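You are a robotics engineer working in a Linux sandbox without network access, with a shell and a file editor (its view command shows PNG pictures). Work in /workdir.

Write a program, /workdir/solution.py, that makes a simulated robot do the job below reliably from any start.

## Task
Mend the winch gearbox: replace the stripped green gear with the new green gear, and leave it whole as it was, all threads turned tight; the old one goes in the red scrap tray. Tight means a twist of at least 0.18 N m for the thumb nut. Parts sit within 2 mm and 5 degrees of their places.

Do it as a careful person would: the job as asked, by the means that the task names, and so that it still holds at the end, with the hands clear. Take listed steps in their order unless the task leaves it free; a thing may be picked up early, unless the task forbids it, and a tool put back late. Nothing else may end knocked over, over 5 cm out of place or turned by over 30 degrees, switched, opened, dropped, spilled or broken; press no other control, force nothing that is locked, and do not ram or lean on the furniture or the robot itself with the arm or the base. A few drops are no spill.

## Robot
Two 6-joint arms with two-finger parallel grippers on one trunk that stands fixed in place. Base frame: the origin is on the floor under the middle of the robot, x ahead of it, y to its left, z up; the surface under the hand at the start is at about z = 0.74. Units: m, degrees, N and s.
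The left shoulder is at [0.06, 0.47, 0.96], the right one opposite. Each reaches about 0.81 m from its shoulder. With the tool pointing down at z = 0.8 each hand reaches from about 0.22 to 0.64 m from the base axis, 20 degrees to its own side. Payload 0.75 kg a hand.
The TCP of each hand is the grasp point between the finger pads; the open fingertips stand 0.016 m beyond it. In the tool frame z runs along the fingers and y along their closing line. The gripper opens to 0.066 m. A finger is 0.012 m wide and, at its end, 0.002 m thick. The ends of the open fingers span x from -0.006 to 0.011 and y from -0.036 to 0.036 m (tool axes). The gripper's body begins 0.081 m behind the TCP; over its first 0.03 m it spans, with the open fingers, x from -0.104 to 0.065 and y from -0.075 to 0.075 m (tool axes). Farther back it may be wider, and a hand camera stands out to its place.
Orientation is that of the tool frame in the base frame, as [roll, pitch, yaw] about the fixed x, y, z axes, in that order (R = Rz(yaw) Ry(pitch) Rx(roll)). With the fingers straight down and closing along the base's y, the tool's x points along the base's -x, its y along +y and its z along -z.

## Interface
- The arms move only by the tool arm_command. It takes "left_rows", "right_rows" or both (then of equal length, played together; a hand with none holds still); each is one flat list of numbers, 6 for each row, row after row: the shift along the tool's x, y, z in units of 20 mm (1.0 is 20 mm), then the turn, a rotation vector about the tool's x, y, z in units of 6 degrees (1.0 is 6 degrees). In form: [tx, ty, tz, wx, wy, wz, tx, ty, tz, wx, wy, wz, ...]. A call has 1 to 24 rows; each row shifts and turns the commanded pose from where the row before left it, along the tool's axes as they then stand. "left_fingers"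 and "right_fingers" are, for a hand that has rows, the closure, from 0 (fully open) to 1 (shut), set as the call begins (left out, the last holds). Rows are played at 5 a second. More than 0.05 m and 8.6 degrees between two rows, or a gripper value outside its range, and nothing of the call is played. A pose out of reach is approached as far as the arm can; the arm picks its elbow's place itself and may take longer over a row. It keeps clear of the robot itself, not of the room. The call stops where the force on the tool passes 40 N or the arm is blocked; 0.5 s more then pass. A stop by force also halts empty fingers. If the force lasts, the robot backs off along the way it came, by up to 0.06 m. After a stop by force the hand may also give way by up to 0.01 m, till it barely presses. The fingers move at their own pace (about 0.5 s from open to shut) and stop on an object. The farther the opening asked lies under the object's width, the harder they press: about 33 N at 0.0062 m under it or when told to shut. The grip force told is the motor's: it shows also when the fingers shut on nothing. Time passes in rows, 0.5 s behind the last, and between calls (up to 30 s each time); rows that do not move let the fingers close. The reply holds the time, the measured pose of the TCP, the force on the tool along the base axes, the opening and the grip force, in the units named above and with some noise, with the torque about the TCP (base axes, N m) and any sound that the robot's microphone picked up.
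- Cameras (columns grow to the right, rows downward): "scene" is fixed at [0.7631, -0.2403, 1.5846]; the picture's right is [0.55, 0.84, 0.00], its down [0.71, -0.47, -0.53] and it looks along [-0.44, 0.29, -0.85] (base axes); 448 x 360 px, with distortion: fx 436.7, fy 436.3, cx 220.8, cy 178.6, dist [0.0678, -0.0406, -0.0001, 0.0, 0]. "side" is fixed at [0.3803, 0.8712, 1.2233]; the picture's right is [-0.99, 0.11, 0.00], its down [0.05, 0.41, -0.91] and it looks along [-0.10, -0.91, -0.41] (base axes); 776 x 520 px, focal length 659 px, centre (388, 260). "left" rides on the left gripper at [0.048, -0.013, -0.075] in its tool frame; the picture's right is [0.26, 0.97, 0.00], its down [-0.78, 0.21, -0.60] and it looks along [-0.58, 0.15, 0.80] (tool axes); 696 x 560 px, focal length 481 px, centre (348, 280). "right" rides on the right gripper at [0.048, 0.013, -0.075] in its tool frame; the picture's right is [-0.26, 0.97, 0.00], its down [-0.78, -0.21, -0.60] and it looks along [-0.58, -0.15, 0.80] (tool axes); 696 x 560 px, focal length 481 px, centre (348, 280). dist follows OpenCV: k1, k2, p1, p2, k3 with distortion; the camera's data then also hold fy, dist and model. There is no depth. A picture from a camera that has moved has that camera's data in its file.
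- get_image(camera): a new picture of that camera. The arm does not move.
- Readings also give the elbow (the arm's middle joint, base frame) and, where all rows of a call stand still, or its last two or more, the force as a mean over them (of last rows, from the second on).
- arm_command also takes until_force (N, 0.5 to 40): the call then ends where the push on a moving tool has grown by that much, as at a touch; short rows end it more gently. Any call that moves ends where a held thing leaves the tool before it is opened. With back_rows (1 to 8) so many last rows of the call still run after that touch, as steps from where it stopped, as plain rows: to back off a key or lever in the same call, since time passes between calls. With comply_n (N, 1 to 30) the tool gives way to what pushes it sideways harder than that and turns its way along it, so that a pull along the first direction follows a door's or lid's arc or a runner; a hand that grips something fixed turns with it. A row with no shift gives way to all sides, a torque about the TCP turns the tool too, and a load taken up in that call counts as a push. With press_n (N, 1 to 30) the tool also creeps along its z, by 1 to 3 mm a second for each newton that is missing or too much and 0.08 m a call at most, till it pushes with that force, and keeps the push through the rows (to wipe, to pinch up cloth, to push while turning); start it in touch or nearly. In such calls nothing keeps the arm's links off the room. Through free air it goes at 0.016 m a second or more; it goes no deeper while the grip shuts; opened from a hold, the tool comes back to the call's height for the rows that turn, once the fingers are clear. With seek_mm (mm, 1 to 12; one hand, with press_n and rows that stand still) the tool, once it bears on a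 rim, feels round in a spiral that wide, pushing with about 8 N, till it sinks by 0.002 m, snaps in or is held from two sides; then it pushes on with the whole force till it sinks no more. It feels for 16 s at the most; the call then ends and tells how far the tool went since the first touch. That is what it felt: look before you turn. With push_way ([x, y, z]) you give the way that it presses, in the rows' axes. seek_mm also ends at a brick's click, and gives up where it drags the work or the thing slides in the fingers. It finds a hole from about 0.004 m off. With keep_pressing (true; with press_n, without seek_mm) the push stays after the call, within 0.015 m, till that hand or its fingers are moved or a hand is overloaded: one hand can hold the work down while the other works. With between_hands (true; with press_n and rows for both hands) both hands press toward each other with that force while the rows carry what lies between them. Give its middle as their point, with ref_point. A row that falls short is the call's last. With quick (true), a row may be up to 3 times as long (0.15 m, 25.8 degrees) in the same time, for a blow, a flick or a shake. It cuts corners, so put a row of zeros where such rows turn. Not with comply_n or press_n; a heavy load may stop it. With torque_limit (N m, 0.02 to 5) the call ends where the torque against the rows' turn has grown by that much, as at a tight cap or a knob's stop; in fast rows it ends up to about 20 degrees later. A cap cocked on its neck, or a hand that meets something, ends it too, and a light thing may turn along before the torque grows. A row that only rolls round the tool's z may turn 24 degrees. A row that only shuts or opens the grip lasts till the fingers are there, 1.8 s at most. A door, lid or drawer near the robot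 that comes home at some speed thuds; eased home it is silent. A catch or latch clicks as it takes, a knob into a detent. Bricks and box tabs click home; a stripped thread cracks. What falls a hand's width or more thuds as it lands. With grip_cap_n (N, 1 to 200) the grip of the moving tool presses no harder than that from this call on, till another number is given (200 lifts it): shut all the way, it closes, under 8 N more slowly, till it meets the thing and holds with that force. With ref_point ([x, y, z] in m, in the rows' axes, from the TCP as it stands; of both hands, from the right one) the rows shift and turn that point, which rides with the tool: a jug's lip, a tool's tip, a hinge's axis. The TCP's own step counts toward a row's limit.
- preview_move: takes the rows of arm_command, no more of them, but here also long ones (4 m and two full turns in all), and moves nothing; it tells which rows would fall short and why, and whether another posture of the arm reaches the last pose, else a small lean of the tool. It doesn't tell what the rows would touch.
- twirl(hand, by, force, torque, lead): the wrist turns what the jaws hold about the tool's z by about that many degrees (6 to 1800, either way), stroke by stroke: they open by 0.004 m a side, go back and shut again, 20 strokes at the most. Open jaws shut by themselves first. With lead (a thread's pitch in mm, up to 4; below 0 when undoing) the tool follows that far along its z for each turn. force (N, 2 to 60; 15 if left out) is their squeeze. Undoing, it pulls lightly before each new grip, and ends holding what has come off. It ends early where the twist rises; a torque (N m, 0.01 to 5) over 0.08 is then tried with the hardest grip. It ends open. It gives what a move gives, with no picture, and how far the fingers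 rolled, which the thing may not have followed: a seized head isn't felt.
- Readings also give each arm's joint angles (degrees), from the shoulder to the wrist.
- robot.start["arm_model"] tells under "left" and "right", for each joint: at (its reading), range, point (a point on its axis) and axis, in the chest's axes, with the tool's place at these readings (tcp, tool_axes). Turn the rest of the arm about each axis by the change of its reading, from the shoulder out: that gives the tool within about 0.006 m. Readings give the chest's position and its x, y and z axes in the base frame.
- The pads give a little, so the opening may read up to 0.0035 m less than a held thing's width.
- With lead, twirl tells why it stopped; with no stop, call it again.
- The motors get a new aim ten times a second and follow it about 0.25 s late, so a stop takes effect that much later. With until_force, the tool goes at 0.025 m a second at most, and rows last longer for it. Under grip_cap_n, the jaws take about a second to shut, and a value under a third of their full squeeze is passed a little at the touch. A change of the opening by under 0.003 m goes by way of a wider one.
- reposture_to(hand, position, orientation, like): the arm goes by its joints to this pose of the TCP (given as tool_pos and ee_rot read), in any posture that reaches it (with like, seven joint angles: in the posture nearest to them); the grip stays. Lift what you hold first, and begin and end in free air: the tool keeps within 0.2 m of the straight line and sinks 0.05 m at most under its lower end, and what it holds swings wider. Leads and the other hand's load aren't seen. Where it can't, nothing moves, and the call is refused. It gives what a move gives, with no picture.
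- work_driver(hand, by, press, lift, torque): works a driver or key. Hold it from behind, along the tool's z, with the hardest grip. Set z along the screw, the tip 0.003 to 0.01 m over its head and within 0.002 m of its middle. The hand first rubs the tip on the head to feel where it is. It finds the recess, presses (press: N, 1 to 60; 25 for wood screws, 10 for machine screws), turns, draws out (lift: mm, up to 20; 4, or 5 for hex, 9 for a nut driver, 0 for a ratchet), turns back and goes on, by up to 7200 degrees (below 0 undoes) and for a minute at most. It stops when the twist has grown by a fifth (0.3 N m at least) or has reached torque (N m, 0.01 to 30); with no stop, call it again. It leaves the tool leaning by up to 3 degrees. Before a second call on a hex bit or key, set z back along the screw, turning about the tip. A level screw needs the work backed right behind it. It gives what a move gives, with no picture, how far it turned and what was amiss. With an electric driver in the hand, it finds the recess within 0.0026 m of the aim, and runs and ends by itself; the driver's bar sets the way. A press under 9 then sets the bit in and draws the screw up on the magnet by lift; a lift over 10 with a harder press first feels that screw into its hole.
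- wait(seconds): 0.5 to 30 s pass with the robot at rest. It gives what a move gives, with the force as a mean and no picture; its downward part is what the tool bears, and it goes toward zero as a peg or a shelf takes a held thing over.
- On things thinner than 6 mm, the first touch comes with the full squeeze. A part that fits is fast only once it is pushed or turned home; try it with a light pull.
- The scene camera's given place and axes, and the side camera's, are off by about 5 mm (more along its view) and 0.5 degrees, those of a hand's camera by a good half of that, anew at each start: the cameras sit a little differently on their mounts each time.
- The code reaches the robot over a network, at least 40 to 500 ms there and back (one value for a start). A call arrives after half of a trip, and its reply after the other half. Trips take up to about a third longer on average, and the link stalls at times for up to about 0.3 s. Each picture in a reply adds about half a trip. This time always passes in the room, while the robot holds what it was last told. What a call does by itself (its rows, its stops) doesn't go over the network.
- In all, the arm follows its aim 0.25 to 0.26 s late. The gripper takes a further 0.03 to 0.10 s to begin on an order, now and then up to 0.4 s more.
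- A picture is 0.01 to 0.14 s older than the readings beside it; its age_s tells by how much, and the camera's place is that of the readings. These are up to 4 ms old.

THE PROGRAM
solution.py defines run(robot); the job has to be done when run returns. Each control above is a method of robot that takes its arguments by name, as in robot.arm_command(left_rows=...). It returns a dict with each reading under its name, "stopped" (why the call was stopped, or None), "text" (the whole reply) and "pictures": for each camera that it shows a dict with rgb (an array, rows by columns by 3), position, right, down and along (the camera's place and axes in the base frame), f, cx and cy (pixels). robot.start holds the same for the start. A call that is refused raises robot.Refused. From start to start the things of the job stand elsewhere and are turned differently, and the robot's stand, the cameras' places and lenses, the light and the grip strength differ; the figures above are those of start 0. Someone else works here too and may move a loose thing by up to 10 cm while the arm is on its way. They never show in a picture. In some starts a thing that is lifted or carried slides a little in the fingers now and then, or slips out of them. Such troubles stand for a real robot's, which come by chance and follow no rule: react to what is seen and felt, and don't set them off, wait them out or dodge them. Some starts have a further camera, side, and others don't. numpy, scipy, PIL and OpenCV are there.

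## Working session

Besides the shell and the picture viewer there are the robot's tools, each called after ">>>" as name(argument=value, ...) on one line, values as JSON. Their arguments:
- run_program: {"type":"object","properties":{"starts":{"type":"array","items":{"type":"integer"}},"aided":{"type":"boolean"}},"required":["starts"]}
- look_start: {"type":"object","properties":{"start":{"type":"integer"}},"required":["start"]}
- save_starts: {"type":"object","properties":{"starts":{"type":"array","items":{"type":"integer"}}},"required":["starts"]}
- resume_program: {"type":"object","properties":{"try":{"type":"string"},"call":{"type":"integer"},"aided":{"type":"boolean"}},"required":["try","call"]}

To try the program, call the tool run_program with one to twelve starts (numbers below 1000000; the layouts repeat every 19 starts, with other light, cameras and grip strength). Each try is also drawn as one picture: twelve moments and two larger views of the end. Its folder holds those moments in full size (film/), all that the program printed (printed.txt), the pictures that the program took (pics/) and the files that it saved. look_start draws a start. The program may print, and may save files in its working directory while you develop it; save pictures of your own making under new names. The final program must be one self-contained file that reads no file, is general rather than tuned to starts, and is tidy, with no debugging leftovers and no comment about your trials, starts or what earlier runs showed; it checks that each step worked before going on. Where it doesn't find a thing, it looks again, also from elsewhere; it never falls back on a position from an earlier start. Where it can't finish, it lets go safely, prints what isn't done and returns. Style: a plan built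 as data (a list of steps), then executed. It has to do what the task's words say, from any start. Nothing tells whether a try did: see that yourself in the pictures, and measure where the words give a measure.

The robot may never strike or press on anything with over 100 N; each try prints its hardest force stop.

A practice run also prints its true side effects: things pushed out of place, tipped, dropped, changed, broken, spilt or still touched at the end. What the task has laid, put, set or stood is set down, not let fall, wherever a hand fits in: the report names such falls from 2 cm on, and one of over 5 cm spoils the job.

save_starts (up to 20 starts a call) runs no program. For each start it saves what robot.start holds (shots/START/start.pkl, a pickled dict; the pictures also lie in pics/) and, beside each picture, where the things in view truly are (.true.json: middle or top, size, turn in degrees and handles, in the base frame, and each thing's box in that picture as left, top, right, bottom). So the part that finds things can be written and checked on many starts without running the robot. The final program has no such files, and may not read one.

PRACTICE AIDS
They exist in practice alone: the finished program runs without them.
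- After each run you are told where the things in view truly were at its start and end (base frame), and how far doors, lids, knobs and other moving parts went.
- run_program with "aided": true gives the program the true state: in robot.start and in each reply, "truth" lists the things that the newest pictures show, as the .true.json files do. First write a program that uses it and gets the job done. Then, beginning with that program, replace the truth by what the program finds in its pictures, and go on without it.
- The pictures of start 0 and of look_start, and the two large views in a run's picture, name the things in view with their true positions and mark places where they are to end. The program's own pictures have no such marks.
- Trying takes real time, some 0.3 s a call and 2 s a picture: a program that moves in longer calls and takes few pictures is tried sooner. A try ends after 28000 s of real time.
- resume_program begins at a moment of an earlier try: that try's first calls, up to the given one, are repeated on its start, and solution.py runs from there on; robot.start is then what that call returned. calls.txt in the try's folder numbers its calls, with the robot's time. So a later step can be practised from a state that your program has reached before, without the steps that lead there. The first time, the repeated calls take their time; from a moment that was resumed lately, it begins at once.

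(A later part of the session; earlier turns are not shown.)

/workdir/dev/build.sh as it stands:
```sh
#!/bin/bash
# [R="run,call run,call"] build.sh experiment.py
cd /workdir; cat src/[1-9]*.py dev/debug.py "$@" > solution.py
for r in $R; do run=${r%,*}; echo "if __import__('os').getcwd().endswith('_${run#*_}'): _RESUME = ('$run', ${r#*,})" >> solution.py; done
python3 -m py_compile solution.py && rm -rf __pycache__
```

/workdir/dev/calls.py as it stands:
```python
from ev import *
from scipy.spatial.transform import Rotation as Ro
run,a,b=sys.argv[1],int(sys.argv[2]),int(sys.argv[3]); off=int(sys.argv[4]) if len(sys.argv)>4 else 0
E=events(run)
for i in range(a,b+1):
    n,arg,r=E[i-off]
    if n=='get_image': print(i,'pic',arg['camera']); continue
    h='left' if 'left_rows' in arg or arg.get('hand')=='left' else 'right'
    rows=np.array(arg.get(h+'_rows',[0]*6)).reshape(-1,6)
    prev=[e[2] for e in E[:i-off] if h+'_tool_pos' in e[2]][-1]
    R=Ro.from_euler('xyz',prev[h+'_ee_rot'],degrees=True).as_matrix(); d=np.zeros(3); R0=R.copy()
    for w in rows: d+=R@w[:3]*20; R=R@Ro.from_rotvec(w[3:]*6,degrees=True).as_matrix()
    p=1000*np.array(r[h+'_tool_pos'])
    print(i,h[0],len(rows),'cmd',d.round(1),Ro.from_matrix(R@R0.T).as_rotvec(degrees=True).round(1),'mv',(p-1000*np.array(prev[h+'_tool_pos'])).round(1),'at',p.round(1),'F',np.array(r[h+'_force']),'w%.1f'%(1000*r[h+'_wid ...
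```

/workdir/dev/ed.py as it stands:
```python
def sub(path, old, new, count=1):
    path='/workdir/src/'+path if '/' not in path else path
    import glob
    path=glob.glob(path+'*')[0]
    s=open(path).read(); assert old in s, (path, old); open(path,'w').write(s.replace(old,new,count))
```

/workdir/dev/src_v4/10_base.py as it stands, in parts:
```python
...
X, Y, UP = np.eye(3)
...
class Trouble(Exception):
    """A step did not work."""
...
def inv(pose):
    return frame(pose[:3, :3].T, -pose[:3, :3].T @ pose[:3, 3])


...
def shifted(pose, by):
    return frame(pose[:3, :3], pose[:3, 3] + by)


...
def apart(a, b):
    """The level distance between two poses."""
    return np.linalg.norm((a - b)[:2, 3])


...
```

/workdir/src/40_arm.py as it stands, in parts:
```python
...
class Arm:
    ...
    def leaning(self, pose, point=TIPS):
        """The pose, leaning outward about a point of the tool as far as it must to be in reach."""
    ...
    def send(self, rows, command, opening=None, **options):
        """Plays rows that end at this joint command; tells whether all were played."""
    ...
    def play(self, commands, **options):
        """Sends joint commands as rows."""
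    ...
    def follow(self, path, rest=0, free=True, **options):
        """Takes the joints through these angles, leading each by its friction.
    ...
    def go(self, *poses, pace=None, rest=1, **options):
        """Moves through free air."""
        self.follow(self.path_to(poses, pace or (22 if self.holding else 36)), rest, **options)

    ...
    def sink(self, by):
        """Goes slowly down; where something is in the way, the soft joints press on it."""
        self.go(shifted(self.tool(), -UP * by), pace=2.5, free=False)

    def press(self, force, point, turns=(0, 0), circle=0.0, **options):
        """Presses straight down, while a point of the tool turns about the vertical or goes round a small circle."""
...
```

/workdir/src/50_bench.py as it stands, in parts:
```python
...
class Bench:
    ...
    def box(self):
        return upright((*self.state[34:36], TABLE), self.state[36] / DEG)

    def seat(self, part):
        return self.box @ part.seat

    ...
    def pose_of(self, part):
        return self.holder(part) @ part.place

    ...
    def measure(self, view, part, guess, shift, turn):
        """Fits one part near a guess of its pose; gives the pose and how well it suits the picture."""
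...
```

>>> run_program(starts=[1,2,3,4,12,15], aided=true)

```text
start 1: the program ran to its end; ended at 929 s after 527 calls; force stops 0; side effects: none; picture: runs/027_start1/film.png
truly, at the start (base frame, m): gearbox case middle [0.458, -0.142, 0.786], turned -89.0 degrees; orange gear middle [0.458, -0.124, 0.795], turned -89.0 degrees; green gear middle [0.489, 0.107, 0.763], turned -36.0 degrees; blue drum gear middle [0.459, -0.196, 0.804], turned -89.0 degrees; bridge bar middle [0.458, -0.142, 0.822], turned -89.0 degrees; thumb nut middle [0.457, -0.042, 0.832], turned -89.0 degrees; thumb nut middle [0.459, -0.242, 0.832], turned -89.0 degrees; stripped green gear middle [0.461, -0.16, 0.8], turned -89.0 degrees; winch scrap top [0.414, -0.369, 0.744], turned -110.0 degrees; peg board middle [0.401, 0.142, 0.752], turned -68.0 degrees; red scrap tray middle [0.414, -0.369, 0.755], turned -110.0 degrees; twenty-four-tooth gear middle [0.58, 0.02, 0.747], turned -50.0 degrees; forty-tooth gear middle [0.58, 0.079, 0.747], turned -126.0 degrees; thirty-six-tooth gear middle [0.58, -0.039, 0.747], turned -78.0 degrees; gears tray middle [0.61, 0.02, 0.76], turned -90.0 degrees; nine-hole beam middle [0.56, -0.36, 0.745], turned -28.0 degrees
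truly, at the end (base frame, m): gearbox case middle [0.449, -0.141, 0.786], turned -87.0 degrees; orange gear middle [0.449, -0.123, 0.795], turned -85.0 degrees; green gear middle [0.45, -0.159, 0.8], turned -76.0 degrees; blue drum gear middle [0.452, -0.195, 0.804], turned -89.0 degrees; bridge bar middle [0.45, -0.14, 0.822], turned -87.0 degrees; thumb nut middle [0.444, -0.041, 0.832], turned 174.0 degrees; thumb nut middle [0.455, -0.241, 0.832], turned -174.0 degrees; stripped green gear middle [0.415, -0.372, 0.761], turned -125.0 degrees; winch scrap top [0.414, -0.369, 0.744], turned -110.0 degrees; main mouse middle [0.416, 0.524, 0.761], turned -48.0 degrees; main mouse second button middle [0.446, 0.531, 0.767], slid to -0.0 (shut 0.0, open 0.001); hard mouse pad middle [0.387, 0.543, 0.741], turned -87.0 degrees; red scrap tray middle [0.414, -0.369, 0.755], turned -110.0 degrees; memory stick middle [0.534, 0.334, 0.744], turned -70.0 degrees; nine-hole beam middle [0.56, -0.36, 0.745], turned -28.0 degrees; thirty-six-tooth gear middle [0.59, -0.44, 0.743], turned -90.0 degrees
truly, parts that move: main mouse second button slides from 0 (shut) to 1 (open) mm: -0 at the start, -0 to -0 on the way, -0 at the end; main mouse wheel turns from 0 (shut) to 360 (open) degrees: -0 at the start, -0 to -0 on the way, -0 at the end; main mouse main button slides from 0 (shut) to 1 (open) mm: -0 at the start, -0 to -0 on the way, -0 at the end; tower power button slides from 0 (shut) to 2 (open) mm: -0 at the start, -0 to -0 on the way, -0 at the end; generator crank turns from 0 (shut) to 360 (open) degrees: -0 at the start, -0 to -0 on the way, -0 at the end; top drawer slides from 0 (shut) to 380 (open) mm: 0 at the start, 0 to 0 on the way, 0 at the end
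Reached step 13 of 13

start 2: the program ran to its end; ended at 857 s after 482 calls; force stops 0; side effects: none; picture: runs/027_start2/film.png
truly, at the start (base frame, m): gearbox case middle [0.331, 0.054, 0.786], turned -55.0 degrees; orange gear middle [0.321, 0.069, 0.795], turned -55.0 degrees; green gear middle [0.33, 0.238, 0.769], turned 3.0 degrees; blue drum gear middle [0.363, 0.01, 0.804], turned -55.0 degrees; bridge bar middle [0.331, 0.054, 0.822], turned -55.0 degrees; thumb nut middle [0.273, 0.136, 0.832], turned -55.0 degrees; thumb nut middle [0.389, -0.027, 0.832], turned -55.0 degrees; stripped green gear middle [0.344, 0.041, 0.8], turned -55.0 degrees; winch scrap top [0.38, -0.191, 0.744], turned -95.0 degrees; peg board middle [0.373, 0.277, 0.752], turned -84.0 degrees; twenty-four-tooth gear middle [0.53, 0.17, 0.747], turned -50.0 degrees; thirty-six-tooth gear middle [0.53, 0.111, 0.747], turned -78.0 degrees; forty-tooth gear middle [0.53, 0.229, 0.747], turned -126.0 degrees; gears tray middle [0.56, 0.17, 0.76], turned -90.0 degrees; red scrap tray middle [0.38, -0.191, 0.755], turned -95.0 degrees; forty-tooth gear middle [0.59, 0.17, 0.747], turned -95.0 degrees
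truly, at the end (base frame, m): gearbox case middle [0.325, 0.06, 0.786], turned -60.0 degrees; orange gear middle [0.316, 0.075, 0.795], turned -58.0 degrees; green gear middle [0.334, 0.044, 0.8], turned -21.0 degrees; blue drum gear middle [0.352, 0.013, 0.804], turned -62.0 degrees; bridge bar middle [0.325, 0.059, 0.822], turned -60.0 degrees; thumb nut middle [0.275, 0.146, 0.832], turned 65.0 degrees; thumb nut middle [0.375, -0.027, 0.832], turned -155.0 degrees; stripped green gear middle [0.383, -0.19, 0.761], turned -68.0 degrees; winch scrap top [0.38, -0.191, 0.744], turned -95.0 degrees; memory stick middle [0.484, 0.484, 0.744], turned -70.0 degrees; main mouse middle [0.366, 0.674, 0.761], turned -48.0 degrees; main mouse second button middle [0.396, 0.681, 0.767], slid to -0.0 (shut 0.0, open 0.001); peg board middle [0.373, 0.277, 0.752], turned -84.0 degrees; hard mouse pad middle [0.337, 0.693, 0.741], turned -87.0 degrees; generator pinion middle [0.623, -0.485, 0.84], turned to 0.0 degrees (shut 0.0, open 360.0); generator crank middle [0.613, -0.45, 0.823], turned to -0.0 degrees (shut 0.0, open 360.0)
truly, parts that move: generator pinion turns from 0 (shut) to 360 (open) degrees: 0 at the start, 0 to 0 on the way, 0 at the end; generator crank turns from 0 (shut) to 360 (open) degrees: -0 at the start, -0 to -0 on the way, -0 at the end; main mouse second button slides from 0 (shut) to 1 (open) mm: -0 at the start, -0 to -0 on the way, -0 at the end; tower power button slides from 0 (shut) to 2 (open) mm: -0 at the start, -0 to -0 on the way, -0 at the end; main mouse wheel turns from 0 (shut) to 360 (open) degrees: -0 at the start, -0 to -0 on the way, -0 at the end
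Reached step 13 of 13

start 3: the program ran to its end; ended at 884 s after 510 calls; force stops 0; side effects: none; picture: runs/027_start3/film.png
truly, at the start (base frame, m): gearbox case middle [0.413, 0.001, 0.786], turned -71.0 degrees; orange gear middle [0.407, 0.018, 0.795], turned -71.0 degrees; green gear middle [0.494, 0.272, 0.77], turned 3.0 degrees; blue drum gear middle [0.43, -0.051, 0.804], turned -71.0 degrees; bridge bar middle [0.413, 0.001, 0.822], turned -71.0 degrees; thumb nut middle [0.38, 0.096, 0.832], turned -71.0 degrees; thumb nut middle [0.445, -0.094, 0.832], turned -71.0 degrees; stripped green gear middle [0.421, -0.016, 0.8], turned -71.0 degrees; winch scrap top [0.482, -0.299, 0.744], turned -89.0 degrees; peg board middle [0.426, 0.247, 0.752], turned -69.0 degrees; red scrap tray middle [0.482, -0.299, 0.755], turned -89.0 degrees; nine-hole beam middle [0.61, -0.26, 0.745], turned -28.0 degrees; twenty-four-tooth gear middle [0.63, 0.12, 0.747], turned -50.0 degrees; forty-tooth gear middle [0.63, 0.179, 0.747], turned -126.0 degrees; model wheel middle [0.644, -0.1, 0.755], turned -58.0 degrees; thirty-six-tooth gear middle [0.63, 0.061, 0.747], turned -78.0 degrees
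truly, at the end (base frame, m): gearbox case middle [0.41, 0.009, 0.786], turned -73.0 degrees; orange gear middle [0.405, 0.026, 0.795], turned -74.0 degrees; green gear middle [0.416, -0.009, 0.8], turned -58.0 degrees; blue drum gear middle [0.426, -0.043, 0.804], turned -65.0 degrees; bridge bar middle [0.411, 0.008, 0.822], turned -73.0 degrees; thumb nut middle [0.381, 0.104, 0.832], turned -176.0 degrees; thumb nut middle [0.44, -0.087, 0.832], turned -174.0 degrees; stripped green gear middle [0.487, -0.301, 0.761], turned -123.0 degrees; winch scrap top [0.482, -0.299, 0.744], turned -89.0 degrees; programming lead plug middle [0.582, 0.669, 0.968], turned -90.0 degrees; main mouse middle [0.466, 0.624, 0.761], turned -48.0 degrees; hard mouse pad middle [0.437, 0.643, 0.741], turned -87.0 degrees; main mouse second button middle [0.496, 0.631, 0.767], slid to -0.0 (shut 0.0, open 0.001); red scrap tray middle [0.482, -0.299, 0.755], turned -89.0 degrees; peg board middle [0.425, 0.247, 0.752], turned -68.0 degrees; disc tray middle [0.658, 0.632, 1.036], slid to 0.0 (shut 0.0, open 0.14)
truly, parts that move: main mouse second button slides from 0 (shut) to 1 (open) mm: -0 at the start, -0 to -0 on the way, -0 at the end; generator crank turns from 0 (shut) to 360 (open) degrees: -0 at the start, -0 to -0 on the way, -0 at the end; main mouse main button slides from 0 (shut) to 1 (open) mm: -0 at the start, -0 to -0 on the way, -0 at the end; main mouse wheel turns from 0 (shut) to 360 (open) degrees: -0 at the start, -0 to -0 on the way, -0 at the end; top drawer slides from 0 (shut) to 380 (open) mm: 0 at the start, 0 to 0 on the way, 0 at the end; disc tray slides from 0 (shut) to 140 (open) mm: 0 at the start, 0 to 0 on the way, 0 at the end
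screw on the drum-end nut: the drum-end nut is tight before it is down
screw on the drum-end nut: the right hand was stopped
screw on the drum-end nut: the right hand was stopped
Reached step 13 of 13

start 4: the program ran to its end; ended at 1297 s after 754 calls; force stops 0; side effects: none; picture: runs/027_start4/film.png
truly, at the start (base frame, m): gearbox case middle [0.479, -0.094, 0.786], turned -97.0 degrees; orange gear middle [0.481, -0.076, 0.795], turned -97.0 degrees; green gear middle [0.461, 0.157, 0.765], turned 129.0 degrees; blue drum gear middle [0.472, -0.148, 0.804], turned -97.0 degrees; bridge bar middle [0.479, -0.094, 0.822], turned -97.0 degrees; thumb nut middle [0.492, 0.005, 0.832], turned -97.0 degrees; thumb nut middle [0.466, -0.194, 0.832], turned -97.0 degrees; stripped green gear middle [0.479, -0.113, 0.8], turned -97.0 degrees; winch scrap top [0.466, -0.357, 0.744], turned -81.0 degrees; peg board middle [0.447, 0.209, 0.752], turned -85.0 degrees; red scrap tray middle [0.466, -0.357, 0.755], turned -81.0 degrees; twenty-four-tooth gear middle [0.63, 0.07, 0.747], turned -50.0 degrees; thirty-six-tooth gear middle [0.63, 0.011, 0.747], turned -78.0 degrees; forty-tooth gear middle [0.63, 0.129, 0.747], turned -126.0 degrees; gears tray middle [0.66, 0.07, 0.76], turned -90.0 degrees; nine-hole beam middle [0.61, -0.31, 0.745], turned -28.0 degrees
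truly, at the end (base frame, m): gearbox case middle [0.47, -0.091, 0.786], turned -95.0 degrees; orange gear middle [0.472, -0.073, 0.795], turned -96.0 degrees; green gear middle [0.469, -0.109, 0.8], turned 70.0 degrees; blue drum gear middle [0.465, -0.145, 0.804], turned -89.0 degrees; bridge bar middle [0.47, -0.091, 0.822], turned -95.0 degrees; thumb nut middle [0.48, 0.008, 0.832], turned -86.0 degrees; thumb nut middle [0.461, -0.191, 0.832], turned 179.0 degrees; stripped green gear middle [0.471, -0.359, 0.761], turned -125.0 degrees; winch scrap top [0.466, -0.357, 0.744], turned -81.0 degrees; programming lead plug middle [0.582, 0.619, 0.968], turned -90.0 degrees; main mouse middle [0.466, 0.574, 0.761], turned -48.0 degrees; red scrap tray middle [0.466, -0.357, 0.755], turned -81.0 degrees; hard mouse pad middle [0.437, 0.593, 0.741], turned -87.0 degrees; main mouse second button middle [0.496, 0.581, 0.767], slid to -0.0 (shut 0.0, open 0.001); memory stick middle [0.584, 0.384, 0.744], turned -70.0 degrees; peg board middle [0.447, 0.209, 0.752], turned -85.0 degrees
truly, parts that move: main mouse second button slides from 0 (shut) to 1 (open) mm: -0 at the start, -0 to -0 on the way, -0 at the end; main mouse main button slides from 0 (shut) to 1 (open) mm: -0 at the start, -0 to -0 on the way, -0 at the end; main mouse wheel turns from 0 (shut) to 360 (open) degrees: -0 at the start, -0 to -0 on the way, -0 at the end; top drawer slides from 0 (shut) to 380 (open) mm: 0 at the start, 0 to 0 on the way, 0 at the end; generator crank turns from 0 (shut) to 360 (open) degrees: -0 at the start, -0 to -0 on the way, -0 at the end
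unscrew the motor-end nut: the fingers do not get round the motor-end nut
screw on the motor-end nut: the motor-end nut does not catch its thread
Reached step 13 of 13

start 12: the program ran to its end; ended at 816 s after 489 calls; force stops 0; side effects: none; picture: runs/027_start12/film.png
truly, at the start (base frame, m): gearbox case middle [0.394, -0.121, 0.786], turned -91.0 degrees; orange gear middle [0.394, -0.103, 0.795], turned -91.0 degrees; green gear middle [0.364, 0.163, 0.77], turned -46.0 degrees; blue drum gear middle [0.393, -0.175, 0.804], turned -91.0 degrees; bridge bar middle [0.394, -0.121, 0.822], turned -91.0 degrees; thumb nut middle [0.395, -0.021, 0.832], turned -91.0 degrees; thumb nut middle [0.393, -0.221, 0.832], turned -91.0 degrees; stripped green gear middle [0.396, -0.139, 0.8], turned -91.0 degrees; winch scrap top [0.41, -0.373, 0.744], turned -81.0 degrees; red scrap tray middle [0.41, -0.373, 0.755], turned -81.0 degrees; peg board middle [0.421, 0.204, 0.752], turned -81.0 degrees; thirty-six-tooth gear middle [0.58, 0.011, 0.747], turned -78.0 degrees; twenty-four-tooth gear middle [0.58, 0.07, 0.747], turned -50.0 degrees; thirty-six-tooth gear middle [0.59, -0.39, 0.743], turned -90.0 degrees; nine-hole beam middle [0.56, -0.31, 0.745], turned -28.0 degrees; forty-tooth gear middle [0.58, 0.129, 0.747], turned -126.0 degrees
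truly, at the end (base frame, m): gearbox case middle [0.384, -0.121, 0.786], turned -89.0 degrees; orange gear middle [0.383, -0.103, 0.795], turned -88.0 degrees; green gear middle [0.384, -0.139, 0.8], turned -77.0 degrees; blue drum gear middle [0.385, -0.176, 0.804], turned -92.0 degrees; bridge bar middle [0.384, -0.121, 0.822], turned -89.0 degrees; thumb nut middle [0.381, -0.021, 0.832], turned 167.0 degrees; thumb nut middle [0.386, -0.221, 0.832], turned 174.0 degrees; stripped green gear middle [0.415, -0.378, 0.761], turned -126.0 degrees; winch scrap top [0.41, -0.373, 0.744], turned -81.0 degrees; red scrap tray middle [0.41, -0.373, 0.755], turned -81.0 degrees; hard mouse pad middle [0.387, 0.593, 0.741], turned -87.0 degrees; thirty-six-tooth gear middle [0.59, -0.39, 0.743], turned -90.0 degrees; nine-hole beam middle [0.56, -0.31, 0.745], turned -28.0 degrees; peg board middle [0.421, 0.204, 0.752], turned -81.0 degrees; generator crank middle [0.663, -0.55, 0.823], turned to -0.0 degrees (shut 0.0, open 360.0); generator pinion middle [0.673, -0.585, 0.84], turned to 0.0 degrees (shut 0.0, open 360.0)
truly, parts that move: generator crank turns from 0 (shut) to 360 (open) degrees: -0 at the start, -0 to -0 on the way, -0 at the end; generator pinion turns from 0 (shut) to 360 (open) degrees: 0 at the start, 0 to 0 on the way, 0 at the end; main mouse second button slides from 0 (shut) to 1 (open) mm: -0 at the start, -0 to -0 on the way, -0 at the end; main mouse wheel turns from 0 (shut) to 360 (open) degrees: -0 at the start, -0 to -0 on the way, -0 at the end; main mouse main button slides from 0 (shut) to 1 (open) mm: -0 at the start, -0 to -0 on the way, -0 at the end; tower power button slides from 0 (shut) to 2 (open) mm: -0 at the start, -0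 to -0 on the way, -0 at the end; top drawer slides from 0 (shut) to 380 (open) mm: 0 at the start, 0 to 0 on the way, 0 at the end
Reached step 13 of 13

start 15: the program ran to its end; ended at 1562 s after 722 calls; force stops 0; side effects: none; picture: runs/027_start15/film.png
truly, at the start (base frame, m): gearbox case middle [0.403, -0.068, 0.786], turned -134.0 degrees; orange gear middle [0.415, -0.054, 0.795], turned -134.0 degrees; green gear middle [0.352, 0.088, 0.769], turned -83.0 degrees; blue drum gear middle [0.365, -0.107, 0.804], turned -134.0 degrees; bridge bar middle [0.403, -0.068, 0.822], turned -134.0 degrees; thumb nut middle [0.472, 0.005, 0.832], turned -134.0 degrees; thumb nut middle [0.334, -0.14, 0.832], turned -134.0 degrees; stripped green gear middle [0.392, -0.082, 0.8], turned -134.0 degrees; winch scrap top [0.395, -0.274, 0.744], turned 103.0 degrees; peg board middle [0.38, 0.141, 0.752], turned -65.0 degrees; forty-tooth gear middle [0.58, 0.079, 0.747], turned -126.0 degrees; twenty-four-tooth gear middle [0.58, 0.02, 0.747], turned -50.0 degrees; thirty-six-tooth gear middle [0.58, -0.039, 0.747], turned -78.0 degrees; gears tray middle [0.61, 0.02, 0.76], turned -90.0 degrees; red scrap tray middle [0.395, -0.274, 0.755], turned 103.0 degrees; fifteen-hole beam middle [0.578, 0.234, 0.749], turned -88.0 degrees
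truly, at the end (base frame, m): gearbox case middle [0.399, -0.069, 0.786], turned -133.0 degrees; orange gear middle [0.411, -0.056, 0.795], turned -134.0 degrees; green gear middle [0.387, -0.083, 0.8], turned -92.0 degrees; blue drum gear middle [0.362, -0.11, 0.804], turned -134.0 degrees; bridge bar middle [0.399, -0.069, 0.822], turned -132.0 degrees; thumb nut middle [0.467, 0.004, 0.832], turned 37.0 degrees; thumb nut middle [0.331, -0.143, 0.832], turned 129.0 degrees; stripped green gear middle [0.399, -0.277, 0.761], turned -152.0 degrees; winch scrap top [0.395, -0.274, 0.744], turned 103.0 degrees; programming lead plug middle [0.532, 0.569, 0.968], turned -90.0 degrees; main mouse middle [0.416, 0.524, 0.761], turned -48.0 degrees; main mouse second button middle [0.446, 0.531, 0.767], slid to -0.0 (shut 0.0, open 0.001); hard mouse pad middle [0.387, 0.543, 0.741], turned -87.0 degrees; disc tray middle [0.608, 0.532, 1.036], slid to 0.0 (shut 0.0, open 0.14); red scrap tray middle [0.395, -0.274, 0.755], turned 103.0 degrees; memory stick middle [0.534, 0.334, 0.744], turned -70.0 degrees
truly, parts that move: main mouse second button slides from 0 (shut) to 1 (open) mm: -0 at the start, -0 to -0 on the way, -0 at the end; disc tray slides from 0 (shut) to 140 (open) mm: 0 at the start, 0 to 0 on the way, 0 at the end; main mouse wheel turns from 0 (shut) to 360 (open) degrees: -0 at the start, -0 to -0 on the way, -0 at the end; main mouse main button slides from 0 (shut) to 1 (open) mm: -0 at the start, -0 to -0 on the way, -0 at the end; tower power button slides from 0 (shut) to 2 (open) mm: -0 at the start, -0 to -0 on the way, -0 at the end; top drawer slides from 0 (shut) to 380 (open) mm: 0 at the start, 0 to 0 on the way, 0 at the end; generator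 crank turns from 0 (shut) to 360 (open) degrees: -0 at the start, -0 to -0 on the way, -0 at the end
screw on the motor-end nut: the fingers do not get round the motor-end nut
Reached step 13 of 13
```

```bash
cd /workdir; grep -n "TROUBLE\|CHECKPOINT" runs/027_start3/log.txt | tail -6; awk '/step 11/{f=1} f' runs/027_start3/log.txt | grep -v "surprise\|sight" | sed -e 's/  */ /g; s/\[ /[/g; s/ \]/]/g' | cut -c1-200 | tail -75
```

```text
350:CHECKPOINT 322 step 10 screw on the motor-end nut clock 577 cpu 37
423:CHECKPOINT 396 step 11 screw on the drum-end nut clock 698 cpu 41
497:TROUBLE screw on the drum-end nut the drum-end nut is tight before it is down | call 470
506:TROUBLE screw on the drum-end nut the right hand was stopped | call 479
515:TROUBLE screw on the drum-end nut the right hand was stopped | call 491
532:CHECKPOINT 508 step 12 take the hands away clock 876 cpu 49
take drum-end nut right lean 0 roll 6 [373.31 -215.85 740.6] tilt 1
n169_measure_drum-end_nut call 401 score 0.51 n 91 [1.45 1.06 -0.21] [0.18 1.11 -0.01]
 shut 26.7 F [-3. -2.5 4.5]
 lifted 33.3 F [0.6 0.7 -7.]
n170_measure_drum-end_nut call 406 score 0.44 n 69 [0.09 0.22 0.45] [0.19 -1.03 0.]
 in hand [-0.11 -0.02 20.35] [1.01 0.68 -57.28] open 26.7 rel [96.67 -115.05 -51.85] tilt [0.1 1.23] yaw -155.0
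n172_measure_drum-end_nut call 409 score 0.43 n 69 [-0.09 0.11 -0.08] [-1.44 0.46 0.01]
 in hand [-0.26 -0.03 20.42] [1.93 -0.52 -57.26] open 26.7 rel [0.99 -0.02 32.8] tilt [-1.46 1.15] yaw -0.3
n174_measure_drum-end_nut call 411 score 0.46 n 68 [0.53 0.09 0.73] [-0.1 -0.83 -0.]
 in hand [0.38 0.1 19.71] [1.18 -0.89 -57.28] open 26.7 rel [0.76 0.01 11.07] tilt [-0.44 -0.67] yaw -0.4
 aimed True rel [0.76 0.01 11.07] tilt [-0.44 -0.67] yaw -0.4
 touched rel [-0.25 0.54 8.57] tilt [-0.27 -0.89] yaw -0.3 F [2.6 3. 12.2]
 turned -310 rise 6.02 T [-0.32 0.07 0.03] roll T -0.04 F [1.9 2. 7.8]
 lifted 4.0 F [-1.4 -0.1 -13.7]
n175_box_rise_right call 415 score 0.55 n 206 [-4.15 0.14 3.41] [-1.39 -0.29 -0.98]
 released [3.03 1.62 0.86]
n177_measure_drum-end_nut call 421 score 0.51 n 91 [-0.11 0.26 0.57] [-0.07 -0.08 0.]
 rise 6.02 seen +0.57 miss [-4.22 -1.23 0.39]
 shut 26.4 F [6.8 8.1 3.]
 turned -310 rise 4.95 T [0.09 -0.54 0.12] roll T -0.12 F [-2.4 -1.2 -0.6]
 released [0.6 1.28 -0.28]
n179_measure_drum-end_nut call 429 score 0.55 n 91 [0.05 0.29 0.71] [-0.09 -0.14 0.]
 rise 4.95 seen +0.71 miss [-1.01 -0.46 -1.13]
 shut 26.7 F [-2. -0.9 0.9]
 turned -310 rise 3.87 T [-0.21 0. 0.03] roll T -0.03 F [5.6 5.7 1.6]
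 released [0.49 0.18 -1.41]
n181_measure_drum-end_nut call 435 score 0.53 n 91 [0.06 0.28 0.77] [-0.1 -0.15 0.]
 rise 3.87 seen +0.77 miss [-0.8 -0.61 -1.86]
 shut 26.4 F [-9.6 -10.1 0.5]
 turned -310 rise 2.79 T [-0.26 -0.01 0.03] roll T -0.03 F [-1.1 -1.1 -0.6]
 released [0.11 -0.67 -2.31]
n183_measure_drum-end_nut call 441 score 0.54 n 91 [0.15 0.35 0.9] [-0.06 -0.1 0.]
 rise 2.79 seen +0.90 miss [-0.97 -1.85 -2.6]
 shut 26.4 F [2.6 1.5 5.3]
 turned -310 rise 1.72 T [0.13 -0.07 0.07] roll T -0.07 F [2.3 3.3 6.2]
 released [0.97 0.79 1.88]
n185_measure_drum-end_nut call 449 score 0.54 n 91 [0.03 0.22 0.66] [-0.07 0.05 -0.]
 rise 1.72 seen +0.66 miss [-1.11 -0.49 -5.46]
 shut 26.7 F [3.7 4.1 -1.2]
 turned -310 rise 0.64 T [-0.16 0.24 0.02] roll T -0.02 F [6.9 8.2 -0.3]
 released [1.68 0.4 -2.18]
n187_measure_drum-end_nut call 457 score 0.50 n 91 [0.15 0.25 0.83] [-0.09 0.08 -0.]
 rise 0.64 seen +0.83 miss [-0.82 -0.61 -3.75]
 shut 26.4 F [-3.8 -4.9 2.4]
 turned -15 rise 0.59 T [0.16 0.31 0.1] roll T -0.11 F [-4.6 -4.4 1.]
 turned -15 rise 0.54 T [0.52 -0.14 0.2] roll T -0.21 F [-7.4 -9.1 1.]
 turned -5 rise 0.52 T [0.01 0.06 0.29] roll T -0.29 F [-0.6 -1.9 3.4]
 turned -5 rise 0.50 T [-0.15 0.21 0.22] roll T -0.22 F [6.2 6. 5.9]
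 turned -5 rise 0.49 T [0.42 -0.15 0.37] roll T -0.37 F [-3.9 -3.6 0.6]
 turned -5 rise 0.47 T [-0.11 0.05 0.45] roll T -0.45 F [-1.9 -3. 2.4]
 released [-0.66 0.41 0.06]
n189_measure_drum-end_nut call 470 score 0.50 n 91 [0.27 -0.13 2.14] [-0.86 -0.41 -0.]
 mounted True rel [0.3 0.24 2.6] tilt [-0.94 -0.14] yaw -0.0
TROUBLE screw on the drum-end nut the drum-end nut is tight before it is down | call 470
n192_measure_drum-end_nut call 477 score 0.52 n 91 [0.1 0.25 -0.97] [-0.01 0.05 -0.]
 rise 2.60 seen -0.97 miss [-0.34 0.37 1.7]
 shut 26.4 F [1.7 0.4 5.]
 call 479 arm_command {} -> stopped in row 7 (right hand): the held thing left the tool; the commanded pose is now the measured one ['clock: 831.7', 'stopped in row 7 (right hand): the held thing left
TROUBLE screw on the drum-end nut the right hand was stopped | call 479
n195_measure_drum-end_nut call 489 score 0.50 n 91 [0.1 0.31 -0.97] [0.02 0.05 -0.]
 rise 2.60 seen -0.97 miss [0.08 0.15 1.03]
 shut 26.7 F [5.9 6.3 -0.1]
 call 491 arm_command {} -> stopped in row 7 (right hand): the held thing left the tool; the commanded pose is now the measured one ['clock: 851.3', 'stopped in row 7 (right hand): the held thing left
TROUBLE screw on the drum-end nut the right hand was stopped | call 491
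n199_measure_drum-end_nut call 501 score 0.52 n 91 [0.15 0.27 -0.85] [0.05 0.04 -0.]
 rise 2.60 seen -0.85 miss [0.38 0.75 1.5]
 shut 26.7 F [-6.9 -6.8 1.9]
 turned -310 rise 1.53 T [-0.17 0.17 0.38] roll T -0.38 F [-3.6 -2. 0.5]
 released [0.31 0.18 -0.5]
n201_measure_drum-end_nut call 508 score 0.52 n 92 [-0.53 0.72 -0.25] [0.4 -0.1 0.]
 mounted True rel [-0.58 -0.03 1.27] tilt [-0.6 -0.36] yaw -0.0
 truth gearbox 410 9 786 y-73 t0; green g 416 -9 800 y-58 t0; blue dr 426 -43 804 y-65 t0; bridge 411 8 822 y-73 t0; thumb n 381 104 832 y-176 t0; thumb n 440 -87 832 y-174 t0; strippe 487 -301 761 y-
CHECKPOINT 508 step 12 take the hands away clock 876 cpu 49
 truth gearbox 410 9 786 y-73 t0; green g 416 -9 800 y-58 t0; blue dr 426 -43 804 y-65 t0; bridge 411 8 822 y-73 t0; thumb n 381 104 832 y-176 t0; thumb n 440 -87 832 y-174 t0; strippe 487 -301 761 y-
DONE
```

```bash
cd /workdir && cat > dev/T.sh <<'EOF'
#!/bin/bash
# T.sh run before after : log round each TROUBLE
grep -v "surprise [0-9]\.\|surprise 1[0-9]\.\|_sight_" /workdir/runs/$1/log.txt | grep -B${2:-8} -A${3:-0} "TROUBLE\|FAILED\|Traceback" | sed -e 's/  */ /g; s/\[ /[/g; s/ \]/]/g' | cut -c1-${4:-170}
EOF
chmod +x dev/T.sh; dev/T.sh 027_start4 9 3; echo ======; dev/T.sh 027_start15 9 3; echo =====; grep -h "set down\|not there" runs/027_*/log.txt | sed -e 's/  */ /g; s/\[ /[/g; s/ \]/]/g' | cut -c1-120
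```

```text
 turned 120 rise 5.80 T [-0.16 0.01 -0.1] roll T 0.02 F [-11.1 14.8 1.5]
 released [-5.14 -1.92 -0.93]
n077_measure_motor-end_nut call 256 score 0.44 n 93 [-0.37 0.04 0.34] [0.03 -0.15 -0.]
 rise 5.80 seen +0.34 miss [2.73 -7.8 3.22]
 shut 26.3 F [-3.4 2.2 -2.1]
 turned 120 rise 6.22 T [-0.14 -0.05 -0.11] roll T 0.04 F [-9.5 14.6 -0.1]
 released [-4.67 -1.42 -1.57]
n079_measure_motor-end_nut call 265 score 0.39 n 92 [-0.26 -0.07 0.51] [0.15 -0.01 -0.]
 rise 6.22 seen +0.51 miss [1.66 -5.29 -0.12]
TROUBLE unscrew the motor-end nut the fingers do not get round the motor-end nut | call 270
n082_measure_motor-end_nut call 279 score 0.37 n 93 [-0.43 -0.06 0.52] [0.09 0.01 -0.]
 rise 6.22 seen +0.52 miss [0.4 0.14 -0.89]
 shut 26.6 F [-2.2 1. -0.6]
--
n180_measure_motor-end_nut call 488 score 0.48 n 70 [0.22 0.11 -0.03] [0.03 -0.66 -0.]
 in hand [4.61 0.48 21.32] [-23.57 -0.46 -52.22] open 26.6 rel [-0.28 -0.79 8.45] tilt [0.44 -0.25] yaw -100.2
 aimed True rel [0.09 0.75 12.58] tilt [0.15 -0.76] yaw -100.2
 touched rel [-0.41 1.35 6.8] tilt [0.37 -1.37] yaw -100.5 F [1.4 -4.4 8.1]
 turned -120 rise 6.68 T [0.01 -0.2 0.13] roll T -0.04 F [-15.8 10.6 2.]
 lifted 8.4 F [3. -2. -6.6]
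n181_box_rise_left call 494 score 0.49 n 573 [-3.84 2.9 0.26] [-0.23 -0.07 1.12]
n182_measure_motor-end_nut call 494 score 0.49 n 70 [-0.91 -0.7 0.54] [-0.35 -0.17 -0.]
 in hand [5.19 0.27 20.3] [-24.68 -0.59 -51.7] open 26.6 rel [-1.69 0.08 15.57] tilt [0.14 -0.34] yaw 0.3
TROUBLE screw on the motor-end nut the motor-end nut does not catch its thread | call 494
n184_measure_motor-end_nut call 500 score 0.42 n 69 [0.14 0.03 -0.22] [-0.51 -1.39 -0.]
 in hand [5.03 0.21 20.61] [-23.5 0.11 -52.25] open 26.6 rel [1.29 3.03 10.73] tilt [-0.15 -1.21] yaw 114.6
 aimed True rel [-0.32 -0.17 8.93] tilt [-0.21 -0.32] yaw 115.8
======
 in hand [5.47 0.23 21.38] [-23.39 -0.11 -52.31] open 26.6 rel [-1.65 -1.04 8.51] tilt [0.21 0.29] yaw -0.6
 aimed True rel [-0.56 -0.46 10.43] tilt [-0.81 -0.08] yaw -0.7
 touched rel [-1.26 -0.87 6.01] tilt [-0.32 -0.15] yaw -0.7 F [7.6 -12.8 10.1]
 turned -130 rise 6.65 T [-0.05 -0.26 0.14] roll T -0.03 F [-18.3 17.4 3.]
 lifted -0.4 F [26.1 -24.9 -8.]
n174_box_rise_left call 478 score 0.48 n 268 [0.03 0.51 -0.26] [0.64 -0.08 0.09]
 released [4.14 3.52 3.7]
n176_measure_motor-end_nut call 485 score 0.45 n 93 [-0.16 0.4 0.04] [-0.01 -0.14 -0.]
 rise 6.65 seen +0.04 miss [6.34 -0.47 1.98]
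TROUBLE screw on the motor-end nut the fingers do not get round the motor-end nut | call 490
n179_measure_motor-end_nut call 501 score 0.43 n 93 [-0.15 0.31 -0.11] [0.05 -0.08 0.]
 rise 6.65 seen -0.11 miss [0.82 -0.31 0.26]
 shut 26.6 F [-6.1 11.5 -3.5]
=====
 set down drum-end nut [340. -136. 740.] height 4.7 F [0.3 0.4 4.2]
 set down motor-end nut [340. -232. 740.] height 4.2 F [1.3 1.1 3.7]
 set down bridge bar [404. -616. 740.] height 4.5 F [2.6 -0.8 3.]
 set down drum gear [340. -680. 740.] height 5.1 F [1.4 -0.1 2.8]
 set down stripped gear [422.93 -368.39 744.] height 4.3 F [1. 0.8 3.4]
 set down new gear [356. -56. 740.] height 1.6 F [-2. 1.8 3.]
 set down drum-end nut [340. -552. 740.] height 5.4 F [1.6 -0.8 5.6]
 set down motor-end nut [388. -632. 740.] height 3.9 F [-0.8 1. 4.4]
 set down bridge bar [292. -312. 740.] height 5.8 F [-4.2 -2.1 4.7]
 set down drum gear [324. -696. 740.] height 6.6 F [2.5 -1.4 4.6]
 set down stripped gear [406.56 -377.69 744.] height 6.0 F [1.5 -0.3 5.2]
 set down new gear [324. 56. 740.] height 4.3 F [-1.4 0.8 3.]
 set down drum-end nut [372. -568. 740.] height 7.4 F [-2.8 1.4 10.8]
 set down motor-end nut [388. 296. 740.] height 4.1 F [0. -0.3 4.4]
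 set down bridge bar [388. -632. 740.] height 8.1 F [-4.6 1.6 9.9]
 set down drum gear [340. -440. 740.] height 5.9 F [1. 1. 4.3]
 set down stripped gear [409.54 -267.22 744.] height 4.5 F [-1.2 0.4 3.6]
 set down drum-end nut [356. -472. 740.] height 6.9 F [1.3 -1.5 5.2]
 set down motor-end nut [356. 408. 740.] height 5.4 F [1.5 -0.6 3.8]
 set down bridge bar [372. 488. 740.] height 6.1 F [2.7 0.1 3.5]
 set down drum gear [404. 168. 740.] height 2.8 F [-0.1 -0.6 3.5]
 set down stripped gear [380.93 -193.75 744.] height 4.6 F [0.5 1.2 4.1]
 set down drum-end nut [372. -216. 740.] height 5.6 F [1.5 1.8 4.4]
 set down motor-end nut [388. 376. 740.] height 5.5 F [2.3 -0.6 4.4]
 set down bridge bar [452. 472. 740.] height 5.0 F [0.7 -0.5 3.2]
 set down drum gear [404. -520. 740.] height 4.8 F [-1.7 0.9 3.9]
 set down stripped gear [488.49 -299.78 744.] height 3.1 F [-1.2 -0.4 3.5]
 set down drum-end nut [372. -72. 740.] height 4.0 F [-3.6 -5.4 3.1]
 set down motor-end nut [372. 72. 740.] height 3.0 F [-1.2 0.9 3.]
 set down bridge bar [340. -248. 740.] height 4.4 F [0.7 0.5 4.]
 set down drum gear [420. -600. 740.] height 5.0 F [-0.3 0.7 3.3]
 set down stripped gear [466.78 -353.46 744.] height 5.0 F [1.9 -0.5 4.3]
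 set down new gear [372. 8. 740.] height 1.9 F [0.6 0. 3.6]
```

```bash
cd /workdir && grep -h "set down" runs/026_*/log.txt | sed -e 's/  */ /g; s/\[ /[/g; s/ \]/]/g' | awk '{print $(NF-4), $NF}' | tr '\n' ';'; echo; grep -A3 "set down" runs/027_start1/log.txt | grep -v surprise| sed -e 's/  */ /g; s/\[ /[/g; s/ \]/]/g' | cut -c1-130 | head -20; grep "CHECKPOINT" runs/027_start1/log.txt | head -5; cd dev; python3 calls.py 027_start1 103 112
```

```text
0.1 21.3];-1.2 9.1];0.2 17.7];-0.8 19.];-1.1 10.4];0.8 28.9];-1.7 13.1];0.6 32.];-0.1 16.3];1.8 20.7];2.2 30.8];-1.3 13.];6.7 37.4];2.6 33.2];3.5 21.6];1.6 23.6];-1.2 9.6];1.8 20.1];0.7 14.9];2.8 20.3];-0.2 10.9];0.0 12.2];1.6 25.6];0.3 26.8];-1.0 20.2];0.3 17.9];0.3 28.7];2.4 24.1];0.4 23.1];0.8 19.2];1.2 20.5];-1.2 8.9];
 set down drum-end nut [340. -136. 740.] height 4.7 F [0.3 0.4 4.2]
 released [-0.52 -0.99 0.06]
n046_measure_drum-end_nut call 106 score 0.51 n 91 [-2.18 -1.3 -2.67] [-1.1 0.41 0.01]
 truth gearbox 458 -142 786 y-90 t0; green g 489 107 763 y-36 t13; blue dr 459 -196 804 y-90 t0; bridge 458 -142 822 y-90 t0; thum
--
 set down motor-end nut [340. -232. 740.] height 4.2 F [1.3 1.1 3.7]
 released [-0.83 0.82 0.33]
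n065_measure_motor-end_nut call 179 score 0.54 n 92 [-0.57 -1.38 -2.47] [-0.37 0.97 0.]
 truth gearbox 458 -141 786 y-89 t0; green g 489 107 763 y-36 t13; blue dr 459 -196 804 y-89 t0; bridge 458 -142 822 y-89 t0; thum
--
 set down bridge bar [404. -616. 740.] height 4.5 F [2.6 -0.8 3.]
 released [0.13 0.68 0.56]
n071_measure_bridge_bar call 202 score 0.77 n 160 [-0.93 0.79 -3.73] [1.69 -1.58 -0.81]
 truth gearbox 458 -141 786 y-89 t0; green g 489 107 763 y-36 t13; blue dr 459 -196 804 y-89 t0; bridge 394 -621 744 y134 t0; thum
--
 set down drum gear [340. -680. 740.] height 5.1 F [1.4 -0.1 2.8]
 released [0.28 -0.23 0.3]
n077_measure_drum_gear call 224 score 0.57 n 294 [2.22 -2.2 -6.09] [0.37 0.36 -0.01]
 truth gearbox 458 -141 786 y-89 t0; green g 489 107 763 y-36 t13; blue dr 335 -686 752 y-166 t0; bridge 394 -621 744 y134 t0; thu
--
CHECKPOINT 0 step 0 look the bench over clock 0 cpu 0
CHECKPOINT 39 step 1 find the new gear clock 74 cpu 7
CHECKPOINT 43 step 2 unscrew the drum-end nut clock 81 cpu 8
CHECKPOINT 106 step 3 unscrew the motor-end nut clock 196 cpu 11
CHECKPOINT 179 step 4 take off the bridge bar clock 324 cpu 15
103 r 1 cmd [0. 0. 0.] [0. 0. 0.] mv [0. 0. 0.] at [ 336.9 -142.1  766.2] F [-1.5 -2.2 -0.2] w46.6 J  t193.0  
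104 r 8 cmd [ 2.3  3.  41.8] [ 0.7 -0.5  0.4] mv [-1.4 -0.8 34.4] at [ 335.5 -142.9  800.6] F [-0.8  0.  -6.6] w46.6 J  t195.2  
105 r 1 cmd [0. 0. 0.] [0. 0. 0.] mv [0.  0.6 0.9] at [ 335.5 -142.3  801.5] F [ 1.6  0.2 -5.7] w56.6 J  t196.3  
106 pic right
107 r 24 cmd [97.7 72.1 62.8] [  -6.5   -0.2 -124.4] mv [97.7 75.1 74.1] at [433.2 -67.2 875.6] F [-12.8 -11.7  -0.8] w52.6 J  t202.1  
108 r 8 cmd [23.7 17.9  1.6] [ -0.9   0.3 -30.6] mv [22.7 17.9  1.2] at [455.9 -49.3 876.8] F [-16.5 -15.6  -1. ] w52.6 J  t204.3  
109 pic right
110 r 5 cmd [  0.7   1.8 -17.4] [-0.5  0.8  0. ] mv [  1.6   1.7 -17.4] at [457.5 -47.6 859.4] F [-15.8 -15.8  -1.5] w42.6 J  t206.6  
111 r 3 cmd [ 3.2  1.4 -1. ] [ 0.4 -1.3  0.2] mv [ 2.8  2.3 -1.2] at [460.3 -45.3 858.2] F [-14.4 -14.4   0. ] w42.6 J  t207.8  
112 r 3 cmd [ 0.4  0.  19.1] [ 0.6 -0.7  0.1] mv [ 0.3 -0.5  2.3] at [460.6 -45.8 860.5] F [10.6 10.1 -4.2] w42.6 J  t209.1  
```

```bash
cd /workdir/dev; J=1 python3 calls.py 027_start15 473 490 | cut -c1-230
```

```text
473 l 2 cmd [ 0.1 -2.1  2. ] [-0.5  0.1 -0.6] mv [-0.5 -3.3  7.2] at [465.8   1.2 863.5] F [ 14.9 -22.7  -2.6] w26.3 J [ 56.3  58.9  34.6 -23.5  78.7  77.8] t1028.1  
474 l 3 cmd [ -2.    5.6 -22.2] [2.4 1.1 0.1] mv [ 0.2  2.5 -3.8] at [466.    3.7 859.7] F [-4.7  7.5  1.6] w26.3 J [ 56.3  58.9  35.4 -24.   78.4  77.8] t1029.7  
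475 l 6 cmd [ -1.    1.6 -11. ] [ 0.3  0.2 -0. ] mv [ 0.1  0.6 -4.4] at [466.1   4.3 855.3] F [  7.6 -12.8  10.1] w26.3 J [ 56.5  58.9  36.4 -24.6  77.6  78.3] t1031.8  
476 l 24 cmd [8.4 2.7 1.8] [   3.3    1.6 -129.7] mv [ 4.4  3.5 -3.7] at [470.5   7.8 851.6] F [-18.3  17.4   3. ] w26.3 J [ 41.7  61.7  30.8  21.3  81.4 -72.1] t1037.6  
477 l 7 cmd [ 0.9 -1.1 30. ] [-1.5 -1.8  0. ] mv [-1.   1.1 -0.4] at [469.5   8.9 851.2] F [ 26.1 -24.9  -8. ] w26.3 J [ 41.7  61.4  31.4  21.2  81.3 -73. ] t1040.0  
478 pic left
479 l 3 cmd [ -2.3   2.3 -28.9] [1.9 1.9 0.1] mv [ 0.  -0.1  0. ] at [469.5   8.8 851.2] F [-15.9  15.1   2.8] w26.3 J [ 41.7  61.4  31.4  21.2  81.3 -72.7] t1042.7  
480 l 2 cmd [-0.4 -0.5  8.4] [-0.5 -0.8 -0.6] mv [0. 0. 0.] at [469.5   8.8 851.2] F [-20.6  17.1  -4.3] w26.3 J [ 41.8  61.7  30.8  21.1  81.8 -72.7] t1044.0  
481 l 1 cmd [0. 0. 0.] [0. 0. 0.] mv [ 0.8 -0.3 -2.3] at [470.3   8.5 848.9] F [ 14.7 -12.   -0.1] w45.4 J [ 41.7  61.7  31.2  21.3  81.1 -72.9] t1045.4  
482 l 3 cmd [ 5.3  5.5 -7.3] [ 0.5  0.4 -0.1] mv [6.2 3.9 3.2] at [476.5  12.4 852.1] F [-17.   14.5  -0.4] w45.4 J [ 41.1  62.5  29.2  21.1  82.4 -73. ] t1046.9  
483 l 24 cmd [-18.2  -9.1   3.4] [ -2.7  -2.2 126.3] mv [-17.   -7.4   4.1] at [459.5   5.  856.2] F [-10.6  17.2   0.8] w45.4 J [ 56.5  55.4  42.8 -23.7  73.6  75.6] t1052.9  
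484 l 1 cmd [-0.2 -0.7 -0. ] [-0.1 -0.1  5.6] mv [ 0.1 -0.3 -1.3] at [459.6   4.7 854.9] F [-11.3  19.    0.1] w45.4 J [ 56.8  58.6  37.  -23.9  78.4  79.8] t1054.1  
485 pic left
486 l 3 cmd [ 6.3 -0.8  1.9] [ 0.1 -1.3 -1.4] mv [ 4.  -1.   2.2] at [463.6   3.7 857.1] F [-11.5  16.7   1.4] w45.4 J [ 56.8  58.8  36.3 -25.   78.1  79.2] t1056.6  
487 l 3 cmd [ 1.6 -0.4  3.5] [-0.  -0.4 -0. ] mv [ 2.8 -0.7  2.9] at [466.4   3.  860. ] F [0.  1.8 2. ] w45.4 J [ 56.8  59.1  35.5 -25.6  78.3  79.3] t1058.2  
488 l 3 cmd [-1.7  1.2 -8.8] [0.8 0.9 0.1] mv [-1.4 -0.1 -6.2] at [465.    2.9 853.8] F [ 3.6 -6.1  2.8] w45.4 J [ 56.8  59.8  35.1 -25.2  78.5  78.9] t1059.8  
489 l 3 cmd [ 3.1 -2.2 23.6] [-1.5 -1.4  0. ] mv [ 0.6 -0.5  4.3] at [465.6   2.4 858.1] F [-0.2  1.2 -5.2] w45.4 J [ 56.8  59.8  34.3 -25.3  79.1  78.6] t1061.3  
490 l 3 cmd [ 0.8 -0.3  3.1] [-0.  -0.2  0.1] mv [ 1.5 -0.8  5.8] at [467.1   1.6 863.9] F [ 1.6 -2.5 -4. ] w45.4 J [ 56.8  59.8  33.3 -25.5  79.6  78.4] t1062.9  
```

```bash
cd /workdir && for r in runs/027_*; do echo $r $(grep CHECKPOINT $r/log.txt | awk '{print $(NF-2)}' | tr '\n' ' '); done; grep -h "mounted" runs/027_*/log.txt | sed -e 's/  */ /g; s/\[ /[/g; s/ \]/]/g' | awk '{print $6}' | tr '\n' ' '; echo; grep -h "scrap_tray" runs/027_*/log.txt | awk '{print $5}' | tr '\n' ' '; echo; cat > /tmp/e2.py <<'EOF'
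import sys; sys.path.insert(0,'/workdir/dev')
from ed import sub
sub('70','''        arm.go(arm.leaning(shifted(pose, UP * 8) @ inv(part.place), part.place[:3, 3]), pace=6)
        arm.press(3, part.place[:3, 3])
''','''        arm.go(arm.leaning(shifted(pose, UP * 7) @ inv(part.place), part.place[:3, 3]), pace=6)
        arm.sink(self.pose_of(part)[2, 3] - pose[2, 3] + 2)
''')
sub('70','        if height > 11:','        if height > 8:')
sub('40','''        if not self.play(commands + commands[-1:] * rest, **options):
            raise''','''        if not self.play(commands + commands[-1:] * rest, **options) and free:
            raise''')
sub('40','''        What a fine move leaves over is allowed for in the next, if free tells that nothing was in its way.''','''        If free, nothing should be in the way, and what a fine move leaves over is allowed for in the next.''')
sub('40','''            if not self.send([axis / count] * count, self.angles + self.lead + self.spin * axis):
                raise Trouble(f"the {self.name} hand was stopped")
''','''            self.send([axis / count] * count, self.angles + self.lead + self.spin * axis)
''')
sub('40','''            self.follow(path[1:], free=False)
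''','''            self.follow(path[1:], free=False)
        if self.stopped:
            raise Trouble(f"the {self.name} hand was stopped as it turned")
''')
sub('60','''        pose, score = self.measure(view, part, self.pose_of(part), (1, 1, 3), 1.5)
        found = score > 0.25 and apart(pose, self.seat(part)) < 3
        self.put''','''        pose, score = self.measure(view, part, self.pose_of(part), (1, 1, 3), 1.5)
        found = score > 0.25 and apart(pose, self.seat(part)) < 3
        if found:
            off = inv(self.seat(part)) @ pose
            pose = self.measure(view, part, shifted(pose, -self.box[:3, :2] @ off[:2, 3]), (0.15, 0.15, 2), 1)[0]
        self.put''')
EOF
python3 /tmp/e2.py; grep -h "seen" runs/027_*/log.txt | awk '{s+=$4; q+=$4*$4; n++} END {print s/n, sqrt(q/n-s*s/n/n), n}'
```

```text
runs/027_start1 0 74 81 196 324 362 400 441 535 598 652 793 922
runs/027_start12 0 69 77 185 297 330 363 402 482 527 568 696 809
runs/027_start15 0 93 102 246 664 714 758 805 870 922 989 1406 1553
runs/027_start2 0 73 83 212 334 369 401 451 496 535 581 708 848
runs/027_start3 0 74 80 190 308 341 378 419 462 527 577 698 876
runs/027_start4 0 68 75 182 534 568 600 640 723 765 809 1170 1289
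-0.8] -0.73] 0.63] 0.54] 0.62] -0.79] -0.66] 0.3] 0.9] 0.37] -0.82] -0.97] 0.71] 0.73] 1.13] -0.46] -0.84] 1.67] 0.25] 1.14] -0.36] -0.04] 2.36] 0.09] 2.6] 1.27] -0.69] -0.35] 1.17] 0.36] 0.81] 
0.44 0.44 0.45 0.45 0.42 0.44 0.44 0.40 0.40 0.39 0.39 0.46 0.37 0.37 0.43 0.43 0.46 0.46 0.46 0.48 0.48 0.43 0.43 0.41 0.41 0.35 0.42 0.42 0.42 0.42 0.43 0.43 0.45 0.42 0.42 0.41 0.41 0.42 0.42 0.47 0.41 0.41 
0.294192 0.312838 198
```

```bash
cd /workdir && dev/build.sh
```

```text
(no output)
```

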